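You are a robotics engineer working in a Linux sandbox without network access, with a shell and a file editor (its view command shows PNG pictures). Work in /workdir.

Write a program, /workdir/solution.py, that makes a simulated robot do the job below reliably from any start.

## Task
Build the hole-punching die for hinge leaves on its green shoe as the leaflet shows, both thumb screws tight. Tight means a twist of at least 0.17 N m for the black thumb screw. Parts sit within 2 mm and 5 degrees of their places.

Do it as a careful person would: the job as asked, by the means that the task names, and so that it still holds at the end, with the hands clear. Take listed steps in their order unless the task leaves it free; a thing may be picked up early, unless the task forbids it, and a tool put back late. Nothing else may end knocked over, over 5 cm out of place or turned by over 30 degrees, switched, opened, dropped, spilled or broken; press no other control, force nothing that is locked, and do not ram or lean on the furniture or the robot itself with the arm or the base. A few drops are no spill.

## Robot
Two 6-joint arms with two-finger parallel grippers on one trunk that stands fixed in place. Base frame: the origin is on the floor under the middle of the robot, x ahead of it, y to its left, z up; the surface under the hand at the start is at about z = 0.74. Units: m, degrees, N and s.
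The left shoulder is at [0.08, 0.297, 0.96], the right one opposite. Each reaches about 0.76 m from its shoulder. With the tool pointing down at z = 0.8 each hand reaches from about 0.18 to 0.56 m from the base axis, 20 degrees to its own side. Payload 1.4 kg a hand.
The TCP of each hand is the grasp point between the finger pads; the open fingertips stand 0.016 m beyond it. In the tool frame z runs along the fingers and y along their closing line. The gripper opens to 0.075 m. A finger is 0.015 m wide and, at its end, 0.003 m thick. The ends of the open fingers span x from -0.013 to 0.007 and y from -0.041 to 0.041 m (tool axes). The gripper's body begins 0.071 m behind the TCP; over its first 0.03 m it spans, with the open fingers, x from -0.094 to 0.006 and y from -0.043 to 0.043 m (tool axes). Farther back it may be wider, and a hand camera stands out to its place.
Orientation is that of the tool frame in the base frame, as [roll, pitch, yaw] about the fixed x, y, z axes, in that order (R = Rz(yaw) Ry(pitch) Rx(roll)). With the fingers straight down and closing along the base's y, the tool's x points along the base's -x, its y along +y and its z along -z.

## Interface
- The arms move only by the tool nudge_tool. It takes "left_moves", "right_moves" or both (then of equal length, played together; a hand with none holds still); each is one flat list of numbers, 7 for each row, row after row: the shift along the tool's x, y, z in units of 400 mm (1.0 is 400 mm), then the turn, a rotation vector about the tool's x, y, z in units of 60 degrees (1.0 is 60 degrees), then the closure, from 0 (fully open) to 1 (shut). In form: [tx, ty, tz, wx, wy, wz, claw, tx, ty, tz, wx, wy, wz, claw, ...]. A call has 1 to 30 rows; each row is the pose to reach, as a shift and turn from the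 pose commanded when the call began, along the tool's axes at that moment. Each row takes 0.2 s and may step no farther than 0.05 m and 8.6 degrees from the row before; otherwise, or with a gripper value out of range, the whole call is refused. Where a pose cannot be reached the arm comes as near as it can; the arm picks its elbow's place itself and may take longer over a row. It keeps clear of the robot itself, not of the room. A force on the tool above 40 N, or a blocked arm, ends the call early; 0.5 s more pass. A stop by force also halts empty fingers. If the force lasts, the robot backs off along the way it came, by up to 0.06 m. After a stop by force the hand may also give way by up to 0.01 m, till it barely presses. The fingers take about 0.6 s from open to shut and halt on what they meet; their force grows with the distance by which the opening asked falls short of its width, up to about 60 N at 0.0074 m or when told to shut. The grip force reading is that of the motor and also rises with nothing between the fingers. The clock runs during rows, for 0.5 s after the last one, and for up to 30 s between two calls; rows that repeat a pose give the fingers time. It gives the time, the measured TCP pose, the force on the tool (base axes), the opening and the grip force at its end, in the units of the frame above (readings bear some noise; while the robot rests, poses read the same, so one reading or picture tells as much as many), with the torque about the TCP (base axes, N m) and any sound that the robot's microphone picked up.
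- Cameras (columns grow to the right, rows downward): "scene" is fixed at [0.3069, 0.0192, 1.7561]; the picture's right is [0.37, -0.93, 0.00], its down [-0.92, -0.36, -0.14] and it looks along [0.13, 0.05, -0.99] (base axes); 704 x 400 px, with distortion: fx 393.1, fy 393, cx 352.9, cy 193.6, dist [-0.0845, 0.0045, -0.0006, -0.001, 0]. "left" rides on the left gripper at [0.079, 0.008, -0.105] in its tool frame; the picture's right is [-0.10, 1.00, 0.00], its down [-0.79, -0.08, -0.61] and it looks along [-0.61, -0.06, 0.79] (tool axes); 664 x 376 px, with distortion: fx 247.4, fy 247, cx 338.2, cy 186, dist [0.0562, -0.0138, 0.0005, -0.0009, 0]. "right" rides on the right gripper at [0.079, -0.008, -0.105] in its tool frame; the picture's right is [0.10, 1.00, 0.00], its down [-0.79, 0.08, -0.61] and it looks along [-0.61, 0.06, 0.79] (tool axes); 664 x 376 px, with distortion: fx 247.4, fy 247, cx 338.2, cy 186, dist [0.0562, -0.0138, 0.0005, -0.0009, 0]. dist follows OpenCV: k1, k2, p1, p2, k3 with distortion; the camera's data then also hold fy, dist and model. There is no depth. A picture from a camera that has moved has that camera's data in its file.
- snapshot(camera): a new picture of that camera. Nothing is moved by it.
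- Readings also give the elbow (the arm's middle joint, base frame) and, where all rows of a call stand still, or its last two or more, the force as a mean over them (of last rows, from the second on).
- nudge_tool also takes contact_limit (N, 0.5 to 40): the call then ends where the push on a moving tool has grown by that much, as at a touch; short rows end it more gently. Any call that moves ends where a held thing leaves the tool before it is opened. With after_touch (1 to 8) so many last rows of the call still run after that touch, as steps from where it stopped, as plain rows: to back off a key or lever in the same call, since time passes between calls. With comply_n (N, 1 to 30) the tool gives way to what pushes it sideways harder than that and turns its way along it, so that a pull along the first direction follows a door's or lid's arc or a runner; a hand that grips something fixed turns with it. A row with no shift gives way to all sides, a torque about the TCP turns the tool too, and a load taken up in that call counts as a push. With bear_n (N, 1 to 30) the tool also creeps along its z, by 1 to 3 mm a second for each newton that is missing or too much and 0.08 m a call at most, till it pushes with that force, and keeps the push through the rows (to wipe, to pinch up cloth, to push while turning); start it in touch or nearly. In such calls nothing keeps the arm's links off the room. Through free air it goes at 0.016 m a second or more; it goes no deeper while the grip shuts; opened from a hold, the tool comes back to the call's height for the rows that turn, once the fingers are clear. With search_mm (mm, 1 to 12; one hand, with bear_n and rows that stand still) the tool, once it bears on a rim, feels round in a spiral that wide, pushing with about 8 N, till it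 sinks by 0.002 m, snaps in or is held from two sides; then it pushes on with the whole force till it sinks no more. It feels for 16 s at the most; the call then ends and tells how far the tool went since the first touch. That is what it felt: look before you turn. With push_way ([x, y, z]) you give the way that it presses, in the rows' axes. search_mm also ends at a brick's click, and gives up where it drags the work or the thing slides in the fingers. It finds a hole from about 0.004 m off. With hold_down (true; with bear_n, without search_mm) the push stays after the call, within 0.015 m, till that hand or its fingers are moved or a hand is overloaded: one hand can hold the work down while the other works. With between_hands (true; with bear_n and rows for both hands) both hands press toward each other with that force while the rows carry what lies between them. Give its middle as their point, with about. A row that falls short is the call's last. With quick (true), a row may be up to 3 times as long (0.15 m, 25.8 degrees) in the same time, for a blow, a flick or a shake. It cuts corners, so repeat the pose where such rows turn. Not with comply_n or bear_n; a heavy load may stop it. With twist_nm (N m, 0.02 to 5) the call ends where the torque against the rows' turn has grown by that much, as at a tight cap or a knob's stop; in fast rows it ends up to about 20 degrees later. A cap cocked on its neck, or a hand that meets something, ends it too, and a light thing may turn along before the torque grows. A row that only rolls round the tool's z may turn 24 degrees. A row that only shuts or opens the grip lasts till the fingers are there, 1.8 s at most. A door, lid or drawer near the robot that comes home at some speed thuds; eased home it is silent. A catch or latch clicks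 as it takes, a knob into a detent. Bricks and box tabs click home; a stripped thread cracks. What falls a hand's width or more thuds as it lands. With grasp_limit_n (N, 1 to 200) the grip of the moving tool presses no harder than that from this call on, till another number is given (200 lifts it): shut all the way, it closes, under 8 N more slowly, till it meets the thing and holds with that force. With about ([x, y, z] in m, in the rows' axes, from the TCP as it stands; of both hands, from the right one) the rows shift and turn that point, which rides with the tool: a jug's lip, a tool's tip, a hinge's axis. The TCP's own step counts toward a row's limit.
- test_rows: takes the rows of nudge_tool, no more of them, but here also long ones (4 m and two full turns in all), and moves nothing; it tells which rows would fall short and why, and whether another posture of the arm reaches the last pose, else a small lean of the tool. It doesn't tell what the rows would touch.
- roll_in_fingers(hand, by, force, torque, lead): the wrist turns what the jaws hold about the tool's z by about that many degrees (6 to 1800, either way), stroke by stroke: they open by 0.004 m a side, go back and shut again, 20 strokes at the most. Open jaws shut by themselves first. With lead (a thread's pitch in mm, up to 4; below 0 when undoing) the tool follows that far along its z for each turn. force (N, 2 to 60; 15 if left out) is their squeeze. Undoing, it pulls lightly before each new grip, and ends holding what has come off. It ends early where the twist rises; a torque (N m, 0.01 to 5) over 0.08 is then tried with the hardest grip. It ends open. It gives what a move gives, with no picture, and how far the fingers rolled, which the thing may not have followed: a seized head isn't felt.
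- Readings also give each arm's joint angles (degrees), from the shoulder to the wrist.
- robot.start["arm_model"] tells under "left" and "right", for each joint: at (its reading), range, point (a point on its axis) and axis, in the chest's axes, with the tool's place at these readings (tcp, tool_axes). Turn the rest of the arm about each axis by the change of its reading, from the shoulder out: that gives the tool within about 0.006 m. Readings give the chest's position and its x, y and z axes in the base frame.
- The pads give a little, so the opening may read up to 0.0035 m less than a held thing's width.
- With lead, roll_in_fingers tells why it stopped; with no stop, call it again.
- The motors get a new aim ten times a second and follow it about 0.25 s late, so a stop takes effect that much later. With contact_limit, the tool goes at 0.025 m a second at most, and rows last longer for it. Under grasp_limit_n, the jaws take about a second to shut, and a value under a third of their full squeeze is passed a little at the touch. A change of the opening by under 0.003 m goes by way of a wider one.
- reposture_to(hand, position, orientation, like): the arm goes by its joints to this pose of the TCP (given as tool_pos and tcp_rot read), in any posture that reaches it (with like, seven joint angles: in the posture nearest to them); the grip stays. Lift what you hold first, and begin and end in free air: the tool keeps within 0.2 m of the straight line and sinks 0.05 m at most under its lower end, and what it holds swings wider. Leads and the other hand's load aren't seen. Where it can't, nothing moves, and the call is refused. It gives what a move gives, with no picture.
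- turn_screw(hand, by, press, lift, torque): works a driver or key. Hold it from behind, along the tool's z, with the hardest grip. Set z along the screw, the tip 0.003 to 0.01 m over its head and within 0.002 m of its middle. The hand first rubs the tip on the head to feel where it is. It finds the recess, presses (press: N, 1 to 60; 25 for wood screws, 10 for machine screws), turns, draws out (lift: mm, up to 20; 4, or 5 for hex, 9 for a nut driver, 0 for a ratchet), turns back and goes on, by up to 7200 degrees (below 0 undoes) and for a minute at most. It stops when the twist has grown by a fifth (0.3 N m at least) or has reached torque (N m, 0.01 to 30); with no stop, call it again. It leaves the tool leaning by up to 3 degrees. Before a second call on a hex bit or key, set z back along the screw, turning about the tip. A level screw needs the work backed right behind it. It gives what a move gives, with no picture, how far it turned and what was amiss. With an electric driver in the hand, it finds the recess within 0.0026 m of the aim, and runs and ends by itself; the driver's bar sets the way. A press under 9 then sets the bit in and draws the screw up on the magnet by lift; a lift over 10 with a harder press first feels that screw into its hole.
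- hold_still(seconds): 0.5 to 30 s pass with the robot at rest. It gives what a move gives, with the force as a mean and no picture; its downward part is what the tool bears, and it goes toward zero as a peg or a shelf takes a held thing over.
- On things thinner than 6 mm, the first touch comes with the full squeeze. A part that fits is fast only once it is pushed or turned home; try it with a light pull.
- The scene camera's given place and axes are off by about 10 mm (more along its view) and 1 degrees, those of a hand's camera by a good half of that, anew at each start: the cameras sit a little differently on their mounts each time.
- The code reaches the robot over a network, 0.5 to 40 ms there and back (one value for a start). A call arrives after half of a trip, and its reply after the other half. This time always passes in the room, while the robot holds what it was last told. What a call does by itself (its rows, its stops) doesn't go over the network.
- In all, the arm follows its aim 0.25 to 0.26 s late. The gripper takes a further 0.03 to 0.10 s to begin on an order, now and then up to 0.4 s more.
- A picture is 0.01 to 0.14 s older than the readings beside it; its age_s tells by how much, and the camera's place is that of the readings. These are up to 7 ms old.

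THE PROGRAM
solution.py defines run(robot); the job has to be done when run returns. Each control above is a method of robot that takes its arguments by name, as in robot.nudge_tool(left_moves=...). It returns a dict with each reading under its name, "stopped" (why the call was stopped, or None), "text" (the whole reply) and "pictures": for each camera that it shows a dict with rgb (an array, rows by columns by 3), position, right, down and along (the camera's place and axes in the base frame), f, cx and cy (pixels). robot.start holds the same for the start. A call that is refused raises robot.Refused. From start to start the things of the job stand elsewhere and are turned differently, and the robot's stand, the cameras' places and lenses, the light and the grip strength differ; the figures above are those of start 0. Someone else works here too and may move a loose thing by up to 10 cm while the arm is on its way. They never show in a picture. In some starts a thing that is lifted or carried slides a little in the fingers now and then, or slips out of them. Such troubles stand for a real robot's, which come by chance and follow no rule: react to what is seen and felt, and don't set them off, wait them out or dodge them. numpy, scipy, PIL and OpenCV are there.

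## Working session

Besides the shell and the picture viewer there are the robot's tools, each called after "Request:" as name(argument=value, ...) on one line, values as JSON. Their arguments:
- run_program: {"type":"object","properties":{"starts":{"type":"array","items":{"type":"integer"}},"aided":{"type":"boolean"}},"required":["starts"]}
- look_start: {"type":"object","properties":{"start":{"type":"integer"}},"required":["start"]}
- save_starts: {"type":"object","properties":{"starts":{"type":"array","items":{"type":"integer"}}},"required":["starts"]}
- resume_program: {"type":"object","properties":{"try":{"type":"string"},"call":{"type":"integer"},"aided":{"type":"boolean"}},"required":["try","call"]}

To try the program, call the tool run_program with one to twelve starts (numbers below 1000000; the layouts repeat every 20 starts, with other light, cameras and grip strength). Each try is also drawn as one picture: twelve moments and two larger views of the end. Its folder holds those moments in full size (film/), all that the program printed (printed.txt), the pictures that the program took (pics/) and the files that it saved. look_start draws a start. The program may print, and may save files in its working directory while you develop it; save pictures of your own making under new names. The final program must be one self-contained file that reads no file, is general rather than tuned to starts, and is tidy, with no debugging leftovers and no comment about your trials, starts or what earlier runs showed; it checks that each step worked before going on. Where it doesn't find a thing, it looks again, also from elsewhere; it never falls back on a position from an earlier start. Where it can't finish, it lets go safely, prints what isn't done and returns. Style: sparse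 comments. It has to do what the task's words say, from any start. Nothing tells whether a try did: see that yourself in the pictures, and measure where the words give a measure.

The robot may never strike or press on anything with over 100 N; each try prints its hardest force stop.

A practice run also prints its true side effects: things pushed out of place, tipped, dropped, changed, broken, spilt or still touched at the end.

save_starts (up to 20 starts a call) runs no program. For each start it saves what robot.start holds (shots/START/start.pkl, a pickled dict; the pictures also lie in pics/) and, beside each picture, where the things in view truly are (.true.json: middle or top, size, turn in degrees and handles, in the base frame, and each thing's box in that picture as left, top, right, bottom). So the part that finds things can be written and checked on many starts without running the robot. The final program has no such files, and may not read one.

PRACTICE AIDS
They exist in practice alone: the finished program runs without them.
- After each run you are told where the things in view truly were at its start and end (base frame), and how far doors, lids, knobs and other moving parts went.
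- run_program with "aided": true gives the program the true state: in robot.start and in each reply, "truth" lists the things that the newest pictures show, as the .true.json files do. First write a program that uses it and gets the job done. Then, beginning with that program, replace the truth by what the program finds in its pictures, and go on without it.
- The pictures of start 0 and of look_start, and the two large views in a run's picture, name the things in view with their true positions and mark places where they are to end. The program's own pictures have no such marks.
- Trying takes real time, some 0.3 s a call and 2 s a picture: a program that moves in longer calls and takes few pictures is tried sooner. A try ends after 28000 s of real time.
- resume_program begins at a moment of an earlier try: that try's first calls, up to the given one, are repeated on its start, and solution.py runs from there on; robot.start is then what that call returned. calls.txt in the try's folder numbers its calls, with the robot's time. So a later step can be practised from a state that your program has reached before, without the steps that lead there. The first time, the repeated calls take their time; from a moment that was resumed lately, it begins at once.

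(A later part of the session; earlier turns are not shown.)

```bash
cd /workdir; sed -n 1,380p src/f_job.py
```

```text
# ---------------------------------------------------------------- the job

# Kind, its places along the shoe (mm), the height of its foot there (mm), and the kind that guides it in.
STEPS = [('dowel', (46, -46), -17, 'shoe'), ('die plate', (0,), 0, 'dowel'), ('bush', (0, 26, -26), 0, 'die plate'),
         ('pillar', (72, -72), -17, 'shoe'), ('spring', (72, -72), 0, 'pillar'), ('punch plate', (0,), 46, 'pillar'),
         ('punch', (0, 26, -26), 23.3, 'punch plate'), ('top plate', (0,), 56, 'pillar'), ('screw', (46, -46), 56, 'top plate')]
# Poses of the left hand (point, heading, tilt); the right hand's are their mirror images.
PARK = ((.27, .40, .98), 10, 0)
SURVEY = [((.27, .37, .95), 5, -12), ((.46, .38, .93), 0, 0), ((.41, .20, .95), 40, 0), ((.45, .12, .93), -20, 0),
          ((.36, .22, .95), -60, 0), ((.30, .10, .95), -20, -12)]
PATCHES = corners((.66, .27, .47), (.42, .21, 0, -.21, -.42), (TABLE,))
LIKED_SPOTS = [(.36, 0), (.4, .18), (.4, -.18), (.3, .32), (.3, -.32)]
SEEN = .3
HOP = 10
SCREW_HOME = 51 * MM
TIGHT = .28


def mirrored(arm, pose, shift=0):
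    point, heading, tilt = pose
    return (np.array(point) + shift) * [1, arm.side, 1], tool_axes(heading * arm.side, tilt)


def hover_of(body):
    return .02 if body.shape.round else .028


class Place:
    """Where a part can rest: on a point of a base, to which it sinks from the top of its guides."""

    def __init__(self, base, point, turn=EYE, guides=()):
        self.base, self.point, self.turn, self.guides = base, np.array(point), turn, guides

    def home(self):
        return self.base.point(*self.point), self.base.R @ self.turn

    def tops(self):
        p = self.home()[0]
        return np.array([g.point(z=g.shape.height) if g.shape.round else g.point(*self.point[:2], g.shape.height)
                         for g in self.guides] or [p])

    def entry(self):
        tops = self.tops()
        if len(tops) == 2:
            return np.r_[tops[:, :2].mean(0), tops[:, 2].max()], yawed(wrap(bearing(tops[0] - tops[1]) - 90, 180))
        return tops[0], self.home()[1]

    def station(self, body):
        p, R = self.home()
        return Station(body, p, R, self.entry()[0][2] - p[2] + hover_of(body), False, bool(self.guides))

    def admit(self, body):
        """Counts a part as seated if it is seen to be home."""
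        miss = body.p - self.home()[0]
        if norm(miss[:2]) < 3 * MM + .02 * self.point[2] and miss[2] < 2 * MM:
            body.tie(self.base, self.point, [1.2, 1.2, .3 + max(-miss[2] / MM - 2, 0)], 1)
            body.seat = self
        return body.seat is self

    def offset(self, body):
        """Shift and yaw of a part from the entry."""
        (p, R, _), (top, turn) = body.pose(), self.entry()
        return np.r_[(p - top)[:2], wrap(bearing(R[:, 0]) - bearing(turn[:, 0]), 180) * DEG * (not body.shape.round)]


def table_stands(body, turns):
    """Clear spots of the table, well within reach, for a part that is turned in each of these ways."""
    shape, shoe = body.shape, body.world.all('shoe')[0]
    relief = Relief(body.world.lying(but=body))
    spots = corners(np.arange(.26, .6, .02), np.arange(-.36, .37, .02), (TABLE,))
    spine = np.outer(np.linspace(-.5, .5, 9), EYE[1]) * (0 if shape.round else shape.length)
    margin = .025 + (shape.reach if shape.round else shape.width / 2)
    places = []
    for R in turns:
        free = spots[relief.height(spots[:, None] + spine @ R.T, margin).max(1) < TABLE + MM]
        for k in sorted({norm(free[:, :2] - liked, axis=1).argmin() for liked in LIKED_SPOTS if len(free)}):
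            places.append(Place(shoe, (free[k] + shape.resting(R) - shoe.p) @ shoe.R, R))
    return places


def stands_for(body):
    """Places where a part can be put down for a while: on the tray, in the rack or on the table."""
    world, shape = body.world, body.shape
    relief = Relief(world.lying(but=body))
    rack, tray = (world.all(kind)[0] for kind in ('rack', 'tray'))
    if shape.round:
        places = [Place(rack, hole, guides=[rack]) for hole in holes_for(shape)]
        turns = [EYE] if shape.even and shape.radius > shape.height / 5 else []
        if lean(body.pose()[1][:, 2]) > 30 or body.holder:
            turns += list(yawed(np.arange(0, 180 if shape.even else 360, 45)) @ turned(1, shape.lying))
    else:
        places, turns = [Place(tray, (x * MM, 0, 0)) for x in range(-80, 81, 20)], yawed([0, 45, 90, 135])
    free = [s for s in places if relief.height(placed(shape.lines[:, :3], *s.home()), .012).max() < s.base.p[2] + 3 * MM]
    return free + table_stands(body, turns)


class Hunt:
    """Guesses at how far a hole lies from where it is seen (shift and yaw). Each miss rules some of them out."""

    def __init__(self, random, span):
        self.span = span
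        self.guesses = random.normal(size=(300, 3)) * [.7 * MM, .7 * MM, .4 * DEG * (span > 0)]
        self.weights = np.ones(300)
        self.aim = np.zeros(3)

    def distance(self, a, b):
        d = abs(a - b)
        return np.hypot(d[..., 0] + self.span * d[..., 2], d[..., 1])

    def chance(self, offset):
        return np.exp(-(self.distance(offset[..., None, :], self.guesses) / MM) ** 3)

    def missed(self, offset):
        self.weights *= 1 - .8 * self.chance(offset)
        self.aim = self.guesses[(self.chance(self.guesses) @ self.weights).argmax()]


def carrying(body, p, R, like):
    """The tool pose near the orientation like that brings the held body to a pose."""
    if body.shape.round:
        turn = rot(swing(like @ body.R[:, 2], R[:, 2])) @ like
    else:
        turn = R @ yawed(180 * ((like @ body.R)[:, 1] @ R[:, 1] < 0)) @ body.R.T
    return p - turn @ body.p, turn


class Job:
    def __init__(self, robot):
        self.robot, self.world = robot, World()
        self.arms = [Arm(robot, self.world, name) for name in ('left', 'right')]
        self.grasps = {kind: (Grasps.of_round if SHAPES[kind].round else Grasps.of_plate)(SHAPES[kind]) for kind, *_ in STEPS}
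        self.shoe = None
        self.traces = []
        self.setbacks, self.patience = 0, 40

    def other(self, arm):
        return self.arms[arm is self.arms[0]]

    # Going about

    def relief(self, floor=.04):
        return Relief(self.world.lying(), floor=TABLE + floor)

    def regain(self, arm):
        """Lifts an arm whose commanded pose is not known, and gives it a known one."""
        if arm.adrift:
            p, R, _ = arm.tool()
            top = raised(arm, self.relief(), p, R)
            if top[2] > p[2] + .005:
                arm.follow(arm.line((top, R, .015)), 0)
            arm.reposture(arm.rest(arm.state.q))

    def route(self, arm, p, R):
        relief, (p0, R0, _) = self.relief(), arm.tool()
        start, goal = (raised(arm, relief, p0, R0), R0), (raised(arm, relief, p, R), R)
        return arm.line((*start, .02)) + crossing(arm, relief, start, goal) + arm.line((p, R, .02), state=arm.joints_for(*goal))

    def gap(self, arm, path):
        other = self.other(arm)
        return gap_between(spheres_along(arm, path), spheres_along(other, [other.state.q])).min()

    def travel(self, arm, p, R, onward=()):
        """Takes a hand over the things to a pose, with the other arm out of its way there and onward."""
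        self.regain(arm)
        path = self.route(arm, p, R)
        if self.gap(arm, path + list(onward)) < ARM_GAP:
            self.park(self.other(arm))
        arm.follow(path, 2)

    def park(self, arm):
        self.regain(arm)
        arm.follow(self.route(arm, *mirrored(arm, PARK)), 0)

    def rise(self, arm):
        p, R, _ = arm.tool()
        arm.follow(arm.line((raised(arm, self.relief(), p, R), R, .012)), 2)

    def lower(self, arm, p, R):
        """Brings a hand straight down to a pose, anew while it ends too far off."""
        trim = np.zeros(6)
        for slack in np.array([0, 0, .3, .6, 1, 1.5]) * MM:
            trim = trim + .5 * arm.follow(arm.approach(p, R), 2, trim).clip(-.6, .6)
            miss = arm.tool()[0] - p
            dev('print', '   lower', miss / MM)  # DEV
            if norm(miss[:2]) < 2 * MM + slack and -2 * MM - slack < miss[2] < 1.2 * MM + slack:
                return
        self.rise(arm)
        raise Trouble('the hand does not get down to the part')

    # Seeing

    def look(self, arms, focus=None):
        """Takes in a picture from each of these hands. Returns the best share seen of the focus, which is fitted last."""
        views = [arm.look() for arm in arms]
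        for view in views:
            self.world.fit([view], [b for b in self.world.bodies if b is not focus])
        if focus:
            self.world.fit(views, [focus])
        dev('views', views, focus)  # DEV
        return max(view.share(focus) for view in views)

    def sweep(self, shift):
        """Pictures of the whole table from both hands."""
        views = []
        for arm in self.arms:
            own = []
            for pose in SURVEY:
                arm.follow(between([arm.state.q, arm.joints_for(*mirrored(arm, pose, shift)).q], 6.5), 2)
                own.append(arm.look())
            arm.follow(between([arm.state.q, arm.joints_for(*mirrored(arm, PARK)).q], 6.5), 0)
            arm.calibrate_mount(own)
            views += own
        return sorted(views, key=lambda view: -colour_match('shoe', view.image.values()[:int(view.gripper_row):4, ::4]).sum())

    def survey(self):
        for arm in self.arms:
            arm.reposture(arm.joints_for(*mirrored(arm, PARK)).q)
        for shift in ((0, 0, 0), (-.03, .04, .03), (-.01, -.03, .05)):
            views = self.sweep(np.array(shift))
            if self.find_fixture('shoe', views, np.arange(-30, 31, 6)):
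                yaw = bearing(self.world.all('shoe')[0].R[:, 0])
                if all([self.find_fixture(kind, views, yaws) for kind, yaws in
                        (('rack', [yaw]), ('tray', [yaw]), ('leaflet', np.arange(-28, 29, 4)))]):
                    break
        else:
            raise Trouble('the shoe, the rack, the tray and the leaflet are not all to be seen')
        self.shoe = self.world.all('shoe')[0]
        self.find_parts(Search(self.world, views))
        self.seek()

    def find_fixture(self, kind, views, yaws):
        """The shoe, which sets the frame, is first sought in single views, as the arms' errors are not yet known."""
        first = kind == 'shoe'
        for chosen in [[view] for view in views[:3]] if first else [views]:
            found = [] if self.world.all(kind) else Search(self.world, chosen).fixture(kind, yaws)
            dev('print', kind, [f[0] for f in found[:2]])  # DEV
            if found and found[0][0] > .15:
                p, R = found[0][2:]
                clearness = lambda view: Search(self.world, [view]).edges(kind, p[None], R[None], 4)[0]
                ordered = chosen + [v for v in views if v not in chosen] if first else sorted(views, key=clearness)[::-1]
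                self.world.add(kind, p, R, *(([25, 25, .01], [.01, .01, 3]) if first else ([3.5, 3.5, .3], [.3, .3, .5])))
                self.refit(ordered)
        return bool(self.world.all(kind))

    def refit(self, views):
        for view in views:
            view.arm.wander(np.full(6, 10.))
            self.world.fit([view], self.world.bodies)
        for arm in self.arms:
            arm.wander(np.full(6, 10.))

    def missing(self):
        return [kind for kind, places, *_ in STEPS for _ in places[len(self.world.all(kind)):]]

    def find_parts(self, search):
        """Adds the missing parts that a search finds. A faint find is left for a closer look."""
        known = len(self.world.bodies)
        search.parts(self.missing())
        if len(self.world.bodies) > known:
            self.refit(search.views)
        for body in self.world.bodies[known:]:
            share = max(view.share(body) for view in search.views)
            dev('print', ' found', body, body.score, sorted(view.share(body) for view in search.views)[-3:])  # DEV
            if share > .48:
                self.settle(body)
            elif (share > SEEN or len(search.views) > 4) and not self.world.doubted(body.kind, body.p):
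                self.lose(body)
            else:
                self.world.doubt(body)
        dev('views', search.views, None)  # DEV

    def seek(self, kind=None):
        """Looks from nearby for the missing parts, or for one of a kind: where any was lost, then all over the table."""
        patches = list(PATCHES)
        for _ in range(2 * len(PATCHES)):
            if not any(kind in (k, None) for k in self.missing()) or not (self.traces or patches):
                break
            middle, count = (self.traces.pop(0), 4) if self.traces else (patches.pop(0), 2)
            dev('print', 'SEEK', self.missing(), middle)  # DEV
            views = self.peer(middle, count)
            self.world.all('rack')[0].loosen([1, 1, 0], 0)
            self.refit(views)
            self.find_parts(Search(self.world, views, middle, (.14, .15)))
        self.traces.clear()

    def peer(self, target, count):
        """Pictures of a patch from several sides."""
        options = [(arm, *option) for arm in self.arms for option in zip(*vantages(arm, self.relief(.08), target, 55, .26)[:4])]
        ways = np.array([unit(eye - target) for *_, eye, _ in options])
        cost = np.array([cost + 2 * (1 - in_sight(self.world, eye, target[None] + .02 * UP, [])) if cost < 5 else cost + 2
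                         for *_, eye, cost in options])
        views = []
        for _ in range(min(3 * count, len(options))):
            k = cost.argmin()
            arm, p, R = options[k][:3]
            cost += 4 * np.exp(8 * (ways @ ways[k] - 1))
            if len(views) < count and arm.allows([arm.joints_for(p, R).q]):
                self.travel(arm, p, R)
                views.append(arm.look())
        return views

    def settle(self, body):
        """Takes in that a round part stands in the rack, or stands or lies on what is under it."""
        shape = body.shape
        if not shape.round:
            return
        for rack in self.world.all('rack'):
            for hole in holes_for(shape):
                if lean(body.R[:, 2]) < 20 and norm((rack.point(*hole) - body.p) * [1, 1, .3]) < 6 * MM:
                    body.loosen([.5, .5, 8], .5)
                    return body.tie(rack, hole, [.8, .8, .2], 4)
        middle = body.point(*shape.centre)
        floor = Relief([b for b in self.world.lying() if not b.shape.round], middle, (.02, .02), MM).height(middle)
        for angle in (0, shape.lying, 180):
            height = floor + (turned(1, angle) @ shape.centre + shape.resting(turned(1, angle)))[2]
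            if abs(lean(body.R[:, 2]) - angle) < (16 if angle % 180 else 9) and abs(middle[2] - height) < 4 * MM:
                body.loosen([.5, .5, 2], 2)
                body.rest_at(height, angle)

    def watch(self, worker, targets, path):
        """Brings the other hand to where its camera sees the work from the side. Tells whether there is such a place."""
        arm, target = self.other(worker), targets.mean(0)
        self.regain(arm)
        p, R, eyes, cost, centres = vantages(arm, self.relief(), target, 30, .15)
        own, now = worker.camera()[0] - target, arm.camera()
        across = lambda eye: 3 * (unit(eye - target) @ unit(own)) ** 2
        hands = worker.solids(State(path[-1], worker.state.lag, worker.state.opening, np.zeros(3)))
        sight = lambda eye: in_sight(self.world, eye, targets, hands, [worker.held])
        C = (target - now[0]) @ now[1]
        if (norm(C) < .27 and abs(C[0]) < .8 * C[2] and -.6 < C[1] / C[2] < 0 and across(now[0]) < 1.3
                and self.gap(worker, path) > ARM_GAP and sight(now[0]) > .6 and not self.setbacks):
            return True
        cost = self.shaken(cost + across(eyes) + NO_WAY * (gap_between(centres, spheres_along(worker, path)) < ARM_GAP + .01))
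        best = [k for k in np.argsort(cost)[:30] if cost[k] < NO_WAY]
        for k in sorted(best, key=lambda k: cost[k] + 6 * (1 - sight(eyes[k])))[:6]:
            try:
                route = self.route(arm, p[k], R[k])
            except Trouble:
                continue
            if self.gap(arm, route) > ARM_GAP and arm.allows(route[-1:]):
                arm.follow(route, 2)
                return True
        return False

    # Taking

    def take(self, body, arm, grasp):
        """Picks up a part with the tool at the given pose in the part's frame."""
        pose = lambda: (body.point(*grasp[0]), body.R @ grasp[1])
        p, R = pose()
        opening = Station(body, body.p, body.R, 0, True).opening(p, R)
        arm.set_opening(opening)
        self.travel(arm, raised(arm, self.relief(), p, R), R, [arm.joints_for(p, R).q])
        body.loosen([1.5, 1.5, .1], [.1, .1, 1])
        if self.look([arm], body) < SEEN:
            raise self.lose(body)
        self.lower(arm, *pose())
        self.look([arm], body)
        arm.grip(0, GRIP if body.shape.round else 60)
        dev('print', '   grip', arm.state.opening / MM)  # DEV
        if not arm.spans(body):
            arm.grip(max(opening, arm.state.opening + 6 * MM))
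            self.rise(arm)
            raise self.lose(body)
        body.pass_to(arm)
        arm.held, body.misses = body, 0
        body.centre_in_hand()
        self.rise(arm)
        self.sight_load(arm, [arm], 1, 3)

    def lose(self, body):
        self.traces.append(body.point(*body.shape.centre) * [1, 1, 0] + (TABLE + .01) * UP)
        self.world.doubt(body)
        return Trouble(f'the {body.kind} is not where it should be')

    def check_load(self, arm):
        body = arm.held
        if not arm.spans(body):
```

```bash
cd /workdir; sed -n 381,760p src/f_job.py
```

```text
            body.pass_to(None)
            arm.held = None
            raise self.lose(body)

    # Putting

    def sight_load(self, arm, eyes, shift, turn):
        """Finds how the part lies in the fingers, allowing for more and more of a slide."""
        self.check_load(arm)
        for scale in (1, 3):
            arm.held.loosen([shift * scale, .1, shift * scale], [.2, turn * scale, .2])
            if self.look(eyes, arm.held) > SEEN + .1:
                return

    def put(self, arm, place):
        """Sets the held part into a place and lets go. Returns the hands that see it."""
        body = arm.held
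        for _ in range(2):
            like = self.attitude(arm, place)
            top, turn = place.entry()
            hover = carrying(body, top + hover_of(body) * UP, turn, like)
            onward = [arm.joints_for(*pose).q for pose in (hover, carrying(body, *place.home(), like))]
            self.travel(arm, *hover, onward)
            ring = circle(0, 0, 0, .008, 6)[:, :3] + 2 * MM * UP
            eyes = [arm] + [self.other(arm)] * self.watch(arm, (place.tops()[:, None] + ring).reshape(-1, 3), onward[::-1])
            self.sight_load(arm, eyes, 2, 4)
            p, R = carrying(body, *place.home(), like)
            if norm(p - arm.tool(State(onward[1], arm.state.lag, 0, arm.weight()))[0]) < 5 * MM:
                break
        if place.guides:
            self.insert(arm, place, like, eyes)
        else:
            arm.bear(arm.approach(*carrying(body, top - 2.5 * MM * UP, turn, like)))
            arm.ease()
        self.check_load(arm)
        self.let_go(arm)
        return eyes

    def insert(self, arm, place, like, eyes):
        """Lowers the held part onto its guides again and again till it goes in, and pushes it home."""
        body, tops = arm.held, place.tops()
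        hunt, strays = Hunt(self.world.random, norm(tops[0] - tops[-1]) / 2), 0
        for _ in range(16):
            (top, turn), aim = place.entry(), hunt.aim + arm.trim * [1, 1, not body.shape.round]
            pose = lambda p, up: carrying(body, p + aim * [1, 1, 0] + up * UP, rot(aim * UP) @ turn, like)
            depth = lambda: top[2] - body.point()[2]
            arm.bear(arm.approach(*pose(top, -2.5 * MM)))
            landed, blocked = place.offset(body), depth() < -3 * MM
            dev('print', '   landed', landed / [MM, MM, DEG], depth() / MM, 'aim', hunt.aim / [MM, MM, DEG], 'trim', arm.trim / [MM, MM, DEG])  # DEV
            if not blocked:
                arm.learn_trim(hunt.aim - landed)
            if blocked or hunt.distance(landed, hunt.aim) > 4 * MM:
                strays += 1
                if strays > 3:
                    break
            elif hunt.distance(landed, hunt.aim) > 1.8 * MM and depth() < 3.5 * MM:
                continue
            else:
                arm.press(4 if body.shape.round else 2.5)
                dev('print', '   pressed', place.offset(body) / [MM, MM, DEG], depth() / MM, arm.felt)  # DEV
                if depth() > 3.5 * MM:
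                    home = place.home()[0]
                    arm.bear(arm.line((*pose(home, -3 * MM), 5 * MM)), 1.5)
                    arm.press(7)
                    dev('print', '   pushed', (body.point() - home) / MM, arm.felt)  # DEV
                    if depth() > max(.75 * (top - home)[2], (top - home)[2] - 4 * MM):
                        return arm.ease()
            arm.ease()
            self.stir()
            self.sight_load(arm, eyes, .5, 1.5)
            dev('print', '   seen', place.offset(body) / [MM, MM, DEG], depth() / MM)  # DEV
            hunt.missed(place.offset(body))
        self.rise(arm)
        raise Trouble(f'the {body.kind} does not go in')

    def stir(self, scale=1):
        """Allows for the play of the parts that are in, which grows with their height."""
        for body in self.world.bodies:
            if body.seat:
                play = scale * (.15 + 10 * max(body.seat.point[2], 0))
                turn = scale * np.array([.4, .4, 0] if body.shape.round else [.1, .1, .3])
                body.loosen([play, play, .1], turn)
                body.tie(self.shoe, body.seat.point, [4 * play, 4 * play, 9], 2 * scale)

    def let_go(self, arm):
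        body = arm.held
        opening = Station(body, *body.pose()[:2], 0, False).opening(*arm.tool()[:2])
        body.pass_to(None)
        arm.held = None
        arm.grip(opening)
        self.rise(arm)

    def seat(self, arm, place):
        body = arm.held
        eyes = self.put(arm, place)
        if not body.shape.round and body.R[:, 1] @ self.shoe.R[:, 1] < 0:
            body.R = body.R @ yawed(180)
        self.stir()
        body.loosen(4, 4)
        body.tie(place.base, place.point, [1.2, 1.2, 2], 1.5)
        share = self.look(eyes, body)
        dev('print', '   left at', (body.p - place.home()[0]) / MM, lean(body.R[:, 2]))  # DEV
        if share < SEEN:
            raise self.lose(body)
        if not place.admit(body):
            raise Trouble(f'the {body.kind} is not home')

    def has_dropped_in(self, kind, place):
        """Looks whether a part that was lost near its place sits in it after all."""
        home = place.home()
        if kind not in self.missing() or not any(norm((trace - home[0])[:2]) < .04 for trace in self.traces):
            return False
        views = self.peer(home[0] + SHAPES[kind].height * UP, 3)
        self.stir()
        self.refit(views)
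        body = self.world.add(kind, *place.home(), [1.5, 1.5, 2.5], 1.5)
        self.refit(views)
        dev('print', 'DROPPED IN?', body, [view.share(body) for view in views])  # DEV
        dev('views', views, None)  # DEV
        if sum(view.share(body) > .45 for view in views) < 2 or not place.admit(body):
            self.world.bodies.remove(body)
        return body.seat is not None

    def put_down(self, arm, place):
        body = arm.held
        eyes = self.put(arm, place)
        body.loosen(2, 3)
        if self.look(eyes, body) < SEEN:
            raise self.lose(body)
        self.settle(body)

    # Tightening

    def swing_about(self, screw):
        """The hand, its grasp of a screw, and the spins through which it can turn it clockwise."""
        grasps, home = self.grasps['screw'], self.shoe.point(*screw.seat.point[:2], SCREW_HOME)
        cost = self.shaken(Station(screw, home, EYE, .02, True).costs(grasps)) + grasps.cost[:, None]
        options = []
        for span in (12, 9, 6, 3):
            worst = np.max([np.roll(cost, -k, 2) for k in range(span + 1)], 0)
            options += [(worst.flat[k] + 60 / span, span, *np.unravel_index(k, worst.shape)) for k in np.argsort(worst, None)[:5]]
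        for cost, span, a, i, j in sorted(options):
            arm, spins = self.arms[a], np.linspace(j + span, j, 2 * span + 1) * 10
            grasp = [(turn @ grasps.p[i], turn @ grasps.R[i]) for turn in yawed(spins)]
            self.regain(arm)
            if cost < NO_WAY and arm.allows([arm.joints_for(home + p, R).q for p, R in grasp[::span]]):
                dev('print', 'SWING', a, cost, span, lean(-grasps.R[i][:, 2]))  # DEV
                return arm, grasp
        raise Trouble('the hands find no way to turn the screw')

    def tighten(self, screw):
        """Turns a screw stroke by stroke till the fingers slip on it at a twist that is high enough."""
        arm, grasp = self.swing_about(screw)
        poses = lambda: [(np.r_[screw.seat.home()[0][:2], screw.p[2]] + p, R, .05) for p, R in grasp]
        opening, (p, R, _) = screw.shape.width + 14 * MM, poses()[0]
        arm.set_opening(opening)
        self.travel(arm, p + .02 * UP, R, arm.line(*poses())[::4])
        self.sight_screw(arm, screw)
        self.lower(arm, *poses()[0][:2])
        arm.bear(arm.line(*poses()[1:]))
        idle, twists = arm.twist, []
        for _ in range(480 // len(grasp)):
            arm.follow(arm.line(*poses()[::-1]), 2)
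            self.sight_screw(arm, screw)
            arm.grip(0, min(32 + 10 * sum(t > .4 * TIGHT for t in twists[:-1]), 60))
            if not arm.spans(screw):
                arm.grip(opening)
                raise Trouble('the fingers missed the screw')
            arm.bear(arm.line(*poses()[1:]), 3)
            twists.append(arm.twist - idle)
            dev('print', '   stroke', (screw.p - self.shoe.p) @ self.shoe.R / MM, twists[-1], arm.felt)  # DEV
            arm.ease()
            arm.grip(opening)
            if len(twists) > 1 and min(twists[-2:]) > TIGHT:
                break
        self.rise(arm)
        self.sight_screw(arm, screw)
        screw.tight = min(twists[-2:]) > TIGHT and screw.p[2] - self.shoe.p[2] < SCREW_HOME + 2 * MM
        if not screw.tight:
            raise Trouble('the screw does not come tight')

    def sight_screw(self, arm, screw):
        for scale in (1, 3):
            self.stir(scale)
            screw.loosen([0, 0, .6 * scale], 0)
            if self.look([arm], screw) > SEEN:
                return
        self.rise(arm)
        raise self.lose(screw)

    # Planning

    def shaken(self, cost):
        """After setbacks, chance has a say, so that another way is tried."""
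        return cost + self.world.random.random(cost.shape) * min(self.setbacks, 3) * 1.5

    def attitude(self, arm, place):
        """The best orientation of the tool for leaving the held part at a place."""
        grasps = Grasps.in_hand(arm.held)
        cost = self.shaken(place.station(arm.held).costs(grasps)[self.arms.index(arm), 0])
        p, R = (x[0] for x in grasps.at(*place.home()))
        for k in np.argsort(cost)[:12]:
            if cost[k] < NO_WAY and arm.allows([arm.joints_for(p[k], R[k]).q]):
                return R[k]
        raise Trouble(f'the hand finds no way to put the {arm.held.kind} down')

    def leaving(self, body, place, grasps, wanted=True):
        """Cost by arm and grasp of leaving a part at a place."""
        return place.station(body).costs(grasps, wanted).min(2) + grasps.cost

    def ways_on(self, body, seat, wanted=False):
        """Each stand with the cost by arm and grasp of leaving the part there, and of what then remains to do."""
        grasps = self.grasps[body.kind]
        onward = self.leaving(body, seat, grasps) if seat else np.where(grasps.cost < 8, 0, NO_WAY)[None]
        wanted = wanted | (onward.min(0) < min(onward.min() + 12, NO_WAY))
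        ways = [(stand, self.leaving(body, stand, grasps, wanted)) for stand in stands_for(body)]
        return [(stand, cost, (cost + onward).min() + HOP) for stand, cost in ways]

    def fetch(self, bodies, seat):
        """Takes up the part that is easiest to bring to the seat, by way of a stand if need be. Returns the hand or None."""
        grasps = self.grasps[bodies[0].kind]
        taking = np.array([Station(body, body.p, body.R, .03, True).costs(grasps) for body in bodies])
        onward = np.array([self.leaving(body, seat, grasps) if seat else np.full(taking.shape[1:3], NO_WAY) for body in bodies])
        cost = taking + onward[..., None]
        for k, body in enumerate(bodies):
            if taking[k].min() + HOP + 6 < min(cost.min(), NO_WAY):
                for _, there, remaining in self.ways_on(body, seat, taking[k].min((0, 2)) < NO_WAY):
                    cost[k] = np.minimum(cost[k], taking[k] + there[..., None] + remaining)
        cost += self.shaken(np.zeros((len(bodies), 2, 1, cost.shape[3]))) + self.shaken(np.zeros((cost.shape[2], 1))) / 2
        for _ in range(30):
            k, a, i, j = np.unravel_index(cost.argmin(), cost.shape)
            if cost.min() >= NO_WAY:
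                break
            body, arm, grasp = bodies[k], self.arms[a], (grasps.spins[j] @ grasps.p[i], grasps.spins[j] @ grasps.R[i])
            self.regain(arm)
            if arm.allows([arm.joints_for(body.point(*grasp[0]), body.R @ grasp[1]).q]):
                dev('print', 'TAKE', body, 'arm', a, 'cost', cost.min(), taking[k, a, i, j], 'tilt', lean(-(body.R @ grasp[1])[:, 2]))  # DEV
                self.take(body, arm, grasp)
                return arm
            cost[k, a, abs(grasps.R - grasps.R[i]).max((1, 2)) < .01, j] = NO_WAY
        return None

    def deliver(self, arm, seat):
        """Brings the held part to the seat, or to a stand from which that is easier."""
        body, grasps, a = arm.held, Grasps.in_hand(arm.held), self.arms.index(arm)
        best = self.leaving(body, seat, grasps)[a, 0] + 8 * body.misses if seat else NO_WAY, seat
        if best[0] > HOP + 6:
            for stand, _, remaining in self.ways_on(body, seat):
                if remaining < best[0]:
                    cost = self.shaken(self.leaving(body, stand, grasps))[a, 0] + remaining
                    best = min(best, (cost, stand), key=lambda way: way[0])
        dev('print', ' PUT cost', best[0], best[1] is seat or best[1].home()[0], body)  # DEV
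        if best[0] < NO_WAY and body.misses < 5:
            (self.seat if best[1] is seat else self.put_down)(arm, best[1])
        elif body.misses:
            self.drop_off(arm)
        else:
            self.rise(arm)
            self.sight_load(arm, [arm], 3, 8)
            raise Trouble(f'there is no place for the {body.kind} as it is held')

    def drop_off(self, arm):
        """Lowers the held part onto a clear spot of the table, however it hangs in the fingers."""
        body, points = arm.held, outer_points(arm)
        relief = Relief(self.world.lying())
        spots = corners(np.arange(.26, .5, .02), arm.side * np.arange(0, .37, .02), (TABLE,)).repeat(7, 0)
        R = tool_axes(np.resize(np.arange(-90, 91, 30), len(spots)), 0)
        p = spots - placed(points, 0 * spots, R)[..., 2].min(1, keepdims=True) * UP
        k = (depth_in(relief, placed(points, p, R), .02) * 1000 + posture_cost(arm, p, R, .03)).argmin()
        p, R = p[k] + depth_in(relief, placed(points, p[k], R[k]), 0) * UP, R[k]
        self.travel(arm, p + .025 * UP, R)
        arm.bear(arm.approach(p - 3 * MM * UP, R))
        arm.ease()
        self.let_go(arm)
        self.lose(body)

    def loose(self, kind=None):
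        return [b for b in self.world.lying() if kind in (b.kind, None) and b.kind not in FIXTURES and not b.seat]

    def clear(self, bodies):
        """Moves aside what hems in these parts or, if there are none, the plate that may cover one."""
        if bodies:
            gap = lambda other: min(solid.distance((b.point(*b.shape.centre) - other.p) @ other.R) for b in bodies for solid in other.shape.solids)
            hindering = sorted([b for b in self.loose() if b not in bodies and gap(b) < .05], key=gap)
        else:
            hindering = [b for b in self.loose() if not b.shape.round and lean(b.R[:, 2]) > 1]
        for body in hindering if self.setbacks or not bodies else ():
            spot = body.p.copy()
            arm = self.fetch([body], None)
            if arm:
                self.traces.append(spot)
                return self.deliver(arm, None)
        for body in bodies:
            self.review(body)
        self.setbacks += 3 * (not bodies)
        raise Trouble('it cannot be reached' if bodies else 'it is not to be seen')

    def review(self, body):
        """Looks at a part anew from nearby."""
        views = self.peer(body.point(*body.shape.centre), 3)
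        body.loosen(2, 3)
        self.refit(views)
        dev('views', views, None)  # DEV
        if max(view.share(body) for view in views) > .48:
            self.settle(body)
        else:
            self.lose(body)

    def advance(self):
        """Does the next move of the job."""
        if not self.open_seats():
            return self.tighten(next(b for b in self.world.all('screw') if not b.tight))
        kind, y, height, guide = self.open_seats()[0]
        guides = [g for g in self.world.all(guide) if not (SHAPES[kind].round and g.shape.round) or g.seat.point[1] == y * MM]
        seat = Place(self.shoe, np.array([0, y, height]) * MM, guides=guides)
        for arm in self.arms:
            if arm.held:
                self.check_load(arm)
                self.regain(arm)
                return self.deliver(arm, seat if arm.held.kind == kind else None)
        if self.has_dropped_in(kind, seat):
            return self.traces.clear()
        if self.traces or not self.loose(kind):
            self.seek(kind)
        bodies = self.loose(kind)
        in_the_way = [b for b in bodies if b.point(*b.shape.centre)[2] > SHOE_TOP and (abs(b.p - self.shoe.p)[:2] < [.04, .098]).all()]
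        if not bodies or not self.fetch(in_the_way or bodies, seat):
            self.clear(in_the_way or bodies)

    def open_seats(self):
        """The kinds, heights, guides and places of the parts that are not yet in, in the leaflet's order."""
        filled = {(b.kind, round(b.seat.point[1] / MM)) for b in self.world.bodies if b.seat}
        return [(kind, y, height, guide) for kind, places, height, guide in STEPS for y in places if (kind, y) not in filled]

    def undone(self):
        slack = [f'tightening the screw at {b.seat.point[1] / MM:.0f} mm' for b in self.world.all('screw') if b.seat and not b.tight]
        return [f'the {kind} at {y} mm' for kind, y, *_ in self.open_seats()] + slack

    def build(self):
        self.survey()
        dev('checkpoint', self, 'survey')  # DEV
        while self.undone():
            before, self.setbacks = self.undone(), 0
            for _ in range(24):
                try:
                    self.advance()
                except (Trouble, self.robot.Refused) as trouble:
                    dev('print', 'TROUBLE', trouble)  # DEV
                    self.setbacks += 1
                    self.patience -= 1
                    for arm in self.arms:
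                        if arm.held:
                            arm.held.misses += 1
                    if self.setbacks > 9 or not self.patience:
                        raise Trouble(str(trouble))
                if self.undone() != before:
                    dev('checkpoint', self, before[0][4:].replace('tening the ', ''))  # DEV
                    break
            else:
                raise Trouble('moving it about does not help')

    def retire(self):
        """Puts down what is still held, and takes the hands away."""
        for arm in self.arms:
            for step in (lambda: arm.held and self.deliver(arm, None), lambda: arm.held and self.drop_off(arm), lambda: self.park(arm)):
                try:
                    step()
                except (Trouble, self.robot.Refused) as trouble:
                    print(f'The {arm.name} hand: {trouble}.')


def run(robot):
    job = Job(robot)
    try:
        job.build()
        print('The die is built and both screws are tight.')
    except (Trouble, robot.Refused) as trouble:
        print(f'Stopped: {trouble}. Not done: {", ".join(job.undone())}.')
    job.retire()
```

```bash
cd /workdir; cat lib/dbg.py; cat lib/ed.py lib/final.py lib/build.py; cat w/s.sh; cat w/dev_solution.py
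```

```text
import os; os.environ['OMP_NUM_THREADS']='1'; os.environ['OPENBLAS_NUM_THREADS']='1'
import pickle,time,numpy as np,cv2,build
cv2.setNumThreads(1)
M=build.load()
from main import *
np.set_printoptions(precision=3,suppress=True,linewidth=170)
NAMES={'guide pillar':'pillar','dowel':'dowel','red die spring':'spring','black die plate':'die plate','gold die bush':'bush','hole punch':'punch','silver punch plate':'punch plate','blue top plate':'top plate','black thumb screw':'screw'}
def grid(ims,n,name='/workdir/w/a.png',s=1):
    ims=[np.ascontiguousarray(i) for i in ims]
    ims=[np.dstack([i]*3) if i.ndim==2 else i for i in ims]
    h=max(i.shape[0] for i in ims); w=max(i.shape[1] for i in ims)
    ims=[np.pad(i,((0,h-i.shape[0]),(0,w-i.shape[1]),(0,0))) for i in ims]
    while len(ims)%n: ims.append(np.zeros_like(ims[0]))
    g=np.vstack([np.hstack(ims[i:i+n]) for i in range(0,len(ims),n)])
    if s!=1: g=cv2.resize(g,None,fx=s,fy=s,interpolation=cv2.INTER_CUBIC if s>1 else cv2.INTER_AREA)
    cv2.imwrite(name,g[...,::-1])
def overlay(v,s=2,at=None,half=(80,60),dots=True,gain=1):
    im=cv2.resize(np.clip(v.rgb*float(gain),0,255).astype(np.uint8),None,fx=s,fy=s,interpolation=cv2.INTER_CUBIC)
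    for o in v.outlines.values() if dots else []:
        v0=(v.p,v.R); 
        for u in (o.uv+o.shift@o.twist+.5)*s-.5: cv2.circle(im,(int(u[0]*16),int(u[1]*16)),10,(255,0,255) if o.fit>.2 else (255,255,0),-1,cv2.LINE_AA,4)
    if at is not None:
        u=(v.project(at) if len(at)==3 else np.array(at)); u=np.clip(u,half,v.size-half).astype(int)
        im=im[(u[1]-half[1])*s:(u[1]+half[1])*s,(u[0]-half[0])*s:(u[0]+half[0])*s]
    return im
class Log:
    def __init__(s,robot):
        s.r=robot; s.log=[('start',{},robot.start)]; s.start=robot.start; s.Refused=robot.Refused; s.truth=robot.start.get('truth')
    def __getattr__(s,n):
        if n.startswith('__'): raise AttributeError(n)
        def f(**k):
            r=getattr(s.r,n)(**k); s.log.append((n,k,r)); s.truth=r.get('truth') or s.truth; return r
        return f
    def note(s,**k): s.log.append(('note',k,{}))
    def save(s): pickle.dump(s.log,open('log.pkl','wb'))
def seed(world,truth):
    pil=min([t['centre'] for t in truth if t['name']=='guide pillar'],key=lambda c:c[1]); sh=np.array([pil[0]-.03,pil[1]-.295,.762])
    shoe=world.add('shoe',sh,EYE,.01,.01)
    world.add('rack',sh+[-.02,.28,0],EYE,3,.3); world.add('tray',sh+[-.055,-.26,-.004],EYE,4,.3)
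    for t in truth:
        k=NAMES.get(t['name'])
        if not k or t['tilt']>3: continue
        R=yawed(t['yaw']+90) if 'plate' in k else EYE
        world.add(k,np.array(t['centre'])-UP*SHAPES[k].height/2,R,.5,[.2,.2,.6] if t['tilt']==0 else 2)
    return shoe
import hashlib,traceback
Log.__getstate__=lambda s:{}
def key(r): return hashlib.md5(repr((round(r['t'],1),r['left_joint angles'],r['right_joint angles'])).encode()).hexdigest()[:10]
def checkpoint(robot,obj,label=''):
    r=robot.hold_still(seconds=.5); n=sum(x[0] not in('note','start') for x in robot.log)+getattr(robot,'base',0)
    pickle.dump((n,obj),open(f'ck_{n}.pkl','wb')); print(f'[checkpoint {label}: call {n} t={r["t"]} cpu={time.process_time():.0f}]')
def restore(robot):
    robot.base=0
    if robot.start['t']==0: return None
    f='/workdir/runs/%s/ck_%s.pkl'%tuple(open('/workdir/resume.txt').read().split())
    robot.base,obj=pickle.load(open(f,'rb')); w=obj if isinstance(obj,World) else obj.world
    for a in w.arms: a.robot=robot; q=a.state.q; a.read(robot.start); print('resume diff',a.state.q-q)
    if hasattr(obj,'robot'): obj.robot=robot
    for b in w.bodies: b.shape=SHAPES[b.kind]
    return obj
def keep(robot,v,tag=''):
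    robot.note(view=dict(tag=tag,rgb=v.rgb,p=v.p,R=v.R,focal=v.focal,centre=v.centre,dist=v.dist,side=v.arm.name,tool=v.arm.tool(v.state)[:2],
        bodies=[(b.kind,)+b.pose()[:2] for b in v.arm.world.bodies],dots=[(o.body.kind,o.fit,o.uv+o.shift@o.twist) for o in v.outlines.values()]))
def kept(run):
    out=[]
    for n,k,r in pickle.load(open(f'/workdir/runs/{run}/log.pkl','rb')):
        if n=='note' and 'view' in k:
            v=View.__new__(View); v.__dict__.update(k['view']); v.size=np.array(v.rgb.shape[1::-1]); v.cache={}; out.append(v)
    return out
def show(v,s=2,at=None,half=(80,60),dots=True,gain=1):
    im=cv2.resize(np.clip(v.rgb*float(gain),0,255).astype(np.uint8),None,fx=s,fy=s,interpolation=cv2.INTER_CUBIC)
    for k,f,uv in v.dots if dots else []:
        for u in (uv+.5)*s-.5: cv2.circle(im,(int(u[0]*16),int(u[1]*16)),9,(255,0,255) if f>.2 else (255,255,0),-1,cv2.LINE_AA,4)
    if at is not None:
        u=(v.project(np.array(at)) if len(at)==3 else np.array(at)); u=np.clip(u,half,v.size-half).astype(int)
        im=np.ascontiguousarray(im[(u[1]-half[1])*s:(u[1]+half[1])*s,(u[0]-half[0])*s:(u[0]+half[0])*s])
    cv2.putText(im,v.tag,(3,14),0,.45,(255,255,0),1,cv2.LINE_AA)
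    return im

class Quiet:
    """send prints to out.txt so that the tool reply stays short"""
    def __enter__(s):
        import sys; s.old=sys.stdout; sys.stdout=open('out.txt','w',buffering=1)
    def __exit__(s,*a):
        import sys; sys.stdout.close(); sys.stdout=s.old

def replay_survey(run):
    log=pickle.load(open(f'/workdir/runs/{run}/log.pkl','rb'))
    class Rb: start=log[0][2]
    w=World(); A={n:Arm(Rb,w,n) for n in ('left','right')}; V={n:[] for n in A}
    for n,k,r in log[1:]:
        if n=='nudge_tool':
            for s in A:
                if s+'_moves' in k: A[s].read(r)
        if n=='snapshot' and k['camera'] in A and len(V[k['camera']])<6: V[k['camera']].append(View(r['pictures'][k['camera']],A[k['camera']]))
    T={}
    for n,k,r in log:
        for t in r.get('truth') or []: T[t['name'],tuple(np.round(t['centre'],2))]=t
    return w,V,list(T.values())
def dev(*a): pass
M.dev=dev

STATE={'robot':None,'last':''}
def fmt(x):
    if isinstance(x,Body):
        return inhand(x) if x.holder else '%s %s lean %.1f'%(x.kind,x.p.round(4),lean(x.R[:,2]))
    if isinstance(x,np.ndarray): return np.array2string(x,precision=3 if abs(x).max()<1 and abs(x).max()>.3 and len(x)==3 and x[2]>.7 else 1,floatmode='fixed',sign=' ')
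    if isinstance(x,(float,np.floating)): return '%.2f'%x
    if isinstance(x,list): return '['+' '.join(map(fmt,x))+']'
    return str(x)
def inhand(b):
    P=b.world.P[b.slot,b.slot]; return 'foot %s axis %s sd %s'%((b.p*1000).round(1),np.degrees(np.arctan2(-b.R[:2,2],-b.R[2,2])).round(1),np.sqrt(np.diag(P))[:3].round(4)*1000)
def now(robot): return next(r['t'] for n,k,r in robot.log[::-1] if 't' in r)
def dev(what,*a):
    robot=STATE['robot']
    if robot is None: return
    if what=='print':
        STATE['last']=' '.join(map(fmt,a)); print('%4.0f'%now(robot),STATE['last'])
    elif what=='views':
        for v in a[0]: keep(robot,v,'%d %s t%.0f'%(sum(n=='note' and 'view' in k for n,k,r in robot.log),v.arm.name[0],now(robot)))
        if a[1]: dev('print','   look',[v.share(a[1]) if a[1] in v.outlines else -1. for v in a[0]],a[1])
    elif what=='checkpoint': checkpoint(robot,*a)
    else: robot.note(**{what:a})
M.dev=dev
def slim(r): return {k:v for k,v in r.items() if k!='pictures'}
Log.save=lambda s: pickle.dump([(n,k,slim(r)) for n,k,r in s.log],open('log.pkl','wb'))
def dev_run(robot,after=None):
    robot=Log(robot); STATE['robot']=robot
    with Quiet():
        try:
            job=restore(robot) or Job(robot)
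            (after or Job.build)(job)
        except Exception: traceback.print_exc(file=sys.stdout)
        print('END t=%.0f cpu=%.0f'%(now(robot),time.process_time()))
    robot.save()
import sys
def dev_run(robot):
    robot=Log(robot); STATE['robot']=robot; t0=time.time()
    with Quiet():
        try: M.run(robot)
        except Exception: traceback.print_exc(file=sys.stdout)
        print('END t=%.0f cpu=%.0f real=%.0f'%(now(robot),time.process_time(),time.time()-t0))
    robot.save()
def checkpoint(robot,obj,label=''):
    n=sum(x[0] not in('note','start') for x in robot.log)
    pickle.dump((n,obj),open(f'ck_{n}.pkl','wb')); print(f'[checkpoint {label}: call {n} t={now(robot)} cpu={time.process_time():.0f}]')

NUM={}
class Cap(BaseException): pass
class Log:
    def __init__(s,robot):
        s.r=robot; s.log=[('start',{},slim(robot.start))]; s.start=robot.start; s.Refused=robot.Refused; s.truth=robot.start.get('truth'); s.n=0; s.cap=CAP; s.shots=0
    def __getattr__(s,n):
        if n.startswith('__'): raise AttributeError(n)
        def f(**k):
            r=getattr(s.r,n)(**k); s.n+=1; s.log.append((n,k,slim(r))); s.truth=r.get('truth') or s.truth
            for c,p in (r.get('pictures') or {}).items(): NUM[id(p['rgb'])]=s.shots; s.log[-1][2]['shot']=s.shots; s.log[-1][2]['lens']={k:v for k,v in p.items() if k!='rgb'}; s.shots+=1
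            if r.get('t',0)>s.cap: s.cap=1e9; raise Cap()
            return r
        return f
    def note(s,**k): s.log.append(('note',k,{}))
    def save(s): pickle.dump(s.log,open('log.pkl','wb'))
    def __getstate__(s): return {}
CAP=3300
def keep(robot,v,tag=''):
    robot.note(view=dict(tag=tag,call=NUM.get(id(v.rgb)),p=v.p,R=v.R,focal=v.focal,centre=v.centre,dist=v.dist,side=v.arm.name,tool=v.arm.tool(v.state)[:2],
        bodies=[(b.kind,)+b.pose()[:2] for b in v.arm.world.bodies],dots=[(o.body.kind,o.fit,(o.uv+o.shift@o.twist).astype(np.float32)) for o in v.outlines.values()]))
class Kept(View):
    @property
    def rgb(s): return s.__dict__['rgb'] if 'rgb' in s.__dict__ else cv2.imread('/workdir/runs/%s/pics/%03d_%s.png'%(s.run,s.call,s.side))[...,::-1].copy()
def kept(run):
    out=[]
    for n,k,r in pickle.load(open(f'/workdir/runs/{run}/log.pkl','rb')):
        if n=='note' and 'view' in k:
            v=Kept.__new__(Kept); v.__dict__.update(k['view']); v.run=run; v.size=np.array([664,376]); v.cache={}; out.append(v)
    return out
def checkpoint(robot,obj,label=''):
    g,obj.grasps=obj.grasps,None
    pickle.dump((robot.n,obj),open(f'ck_{robot.n}.pkl','wb')); obj.grasps=g; print(f'[checkpoint {label}: call {robot.n} t={now(robot)} cpu={time.process_time():.0f}]')
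def verdict(robot,first):
    pil=min([t['centre'] for t in first if t['name']=='guide pillar'],key=lambda c:c[1]); sh=np.array([pil[0]-.03,pil[1]-.295,.762]); o=[]
    for t in robot.snapshot(camera='scene').get('truth') or []:
        k=NAMES.get(t['name'],t['name']); c=(np.array(t['centre'])-sh)/MM
        st=[s for s in STEPS if s[0]==k]
        if st: c-=[0,min(st[0][1],key=lambda y:abs(y-c[1])),(51 if k=='screw' else st[0][2])+SHAPES[k].height/2/MM]
        o.append('%s(%.0f,%.0f,%.0f%s)'%(k[:2]+'P'*('plate' in k),*c,',t%d'%t['tilt'] if t['tilt']>1 else ''))
    print('TRUTH',' '.join(o).replace('-0','0'))
def dev_run(robot,main=None):
    import resource
    robot=Log(robot); STATE['robot']=robot; t0=time.time(); first=robot.truth
    with Quiet():
        try: (main or M.run)(robot)
        except Cap: print('Stopped: CAP')
        except Exception: traceback.print_exc(file=sys.stdout)
        if first: verdict(robot,first)
        print('END t=%.0f cpu=%.0f real=%.0f mem=%.0f'%(now(robot),time.process_time(),time.time()-t0,resource.getrusage(0).ru_maxrss/1e3))
    robot.save()
import functools,glob
@functools.lru_cache(64)
def picfiles(run): return [f for f in sorted(glob.glob(f'/workdir/runs/{run}/pics/*.png'),key=lambda f:int(os.path.basename(f).split('_')[0])) if not os.path.basename(f).startswith('000')]
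def picture(run,k): return cv2.imread(picfiles(run)[k])[...,::-1].copy()
Kept.rgb=property(lambda s:s.__dict__['rgb'] if 'rgb' in s.__dict__ else picture(s.run,s.call))
import re
def sub(f,a,b,n=1):
    f='/workdir/src/'+f; s=open(f).read(); assert s.count(a)>=1,(f,a); assert n==0 or s.count(a)==1,('many',a); open(f,'w').write(s.replace(a,b))
def redef(f,name,text,cls=None):
    """replace the def/class `name` (method if cls given) by text; text='' deletes"""
    f='/workdir/src/'+f; L=open(f).read().split('\n'); ind='    ' if cls else ''
    start=next(i for i,l in enumerate(L) if re.match(r'class %s\b'%cls,l)) if cls else 0
    i=next(i for i in range(start,len(L)) if re.match(ind+r'(def|class) %s\b'%name,L[i]))
    j=i+1
    while j<len(L) and (not L[j].strip() or L[j].startswith(ind+' ')): j+=1
    k=j
    while not L[k-1].strip(): k-=1
    new=text.strip('\n').split('\n') if text else []
    open(f,'w').write('\n'.join(L[:i]+new+(L[k:] if text else L[j:])))
import sys; sys.path.insert(0,'/workdir/lib'); import build,re
t=''.join(l for l in build.text().splitlines(True) if not l.rstrip().endswith('# DEV'))
assert 'dev(' not in t; compile(t,'solution.py','exec'); open('/workdir/w/final.py','w').write(t); print(len(t.splitlines()),'lines')
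import glob,os
def text(): return ''.join(open(f).read() for f in sorted(glob.glob('/workdir/src/[a-z]_*.py')))
def load():
    import types,sys
    m=types.ModuleType('main'); sys.modules['main']=m
    for f in sorted(glob.glob('/workdir/src/[a-z]_*.py')): exec(compile(open(f).read(),f,'exec'),m.__dict__)
    return m
#!/bin/bash
# short summary of a run
for r in "$@"; do echo "== $r"; awk '/landed/{n++} /lower/{m++} /TAKE/{c=c" "$(NF-3)} /SEEK/{s++} /TROUBLE|Error|^END|Stopped|hand:|^TRUTH|DROPPED/{printf "\n  !%s\n", substr($0,1,150)} /checkpoint/{gsub(/:/,"",$0); printf "%s%s[L%d G%d%s%s] ", $2, ($3=="plate"?"P":""), n, m, c, (s?" S"s:""); n=0; m=0; c=""; s=0}' /workdir/runs/$r/out.txt | grep -v '^$'; done
import sys; sys.path.insert(0,'/workdir/lib')
from dbg import *
def run(robot): dev_run(robot)
```

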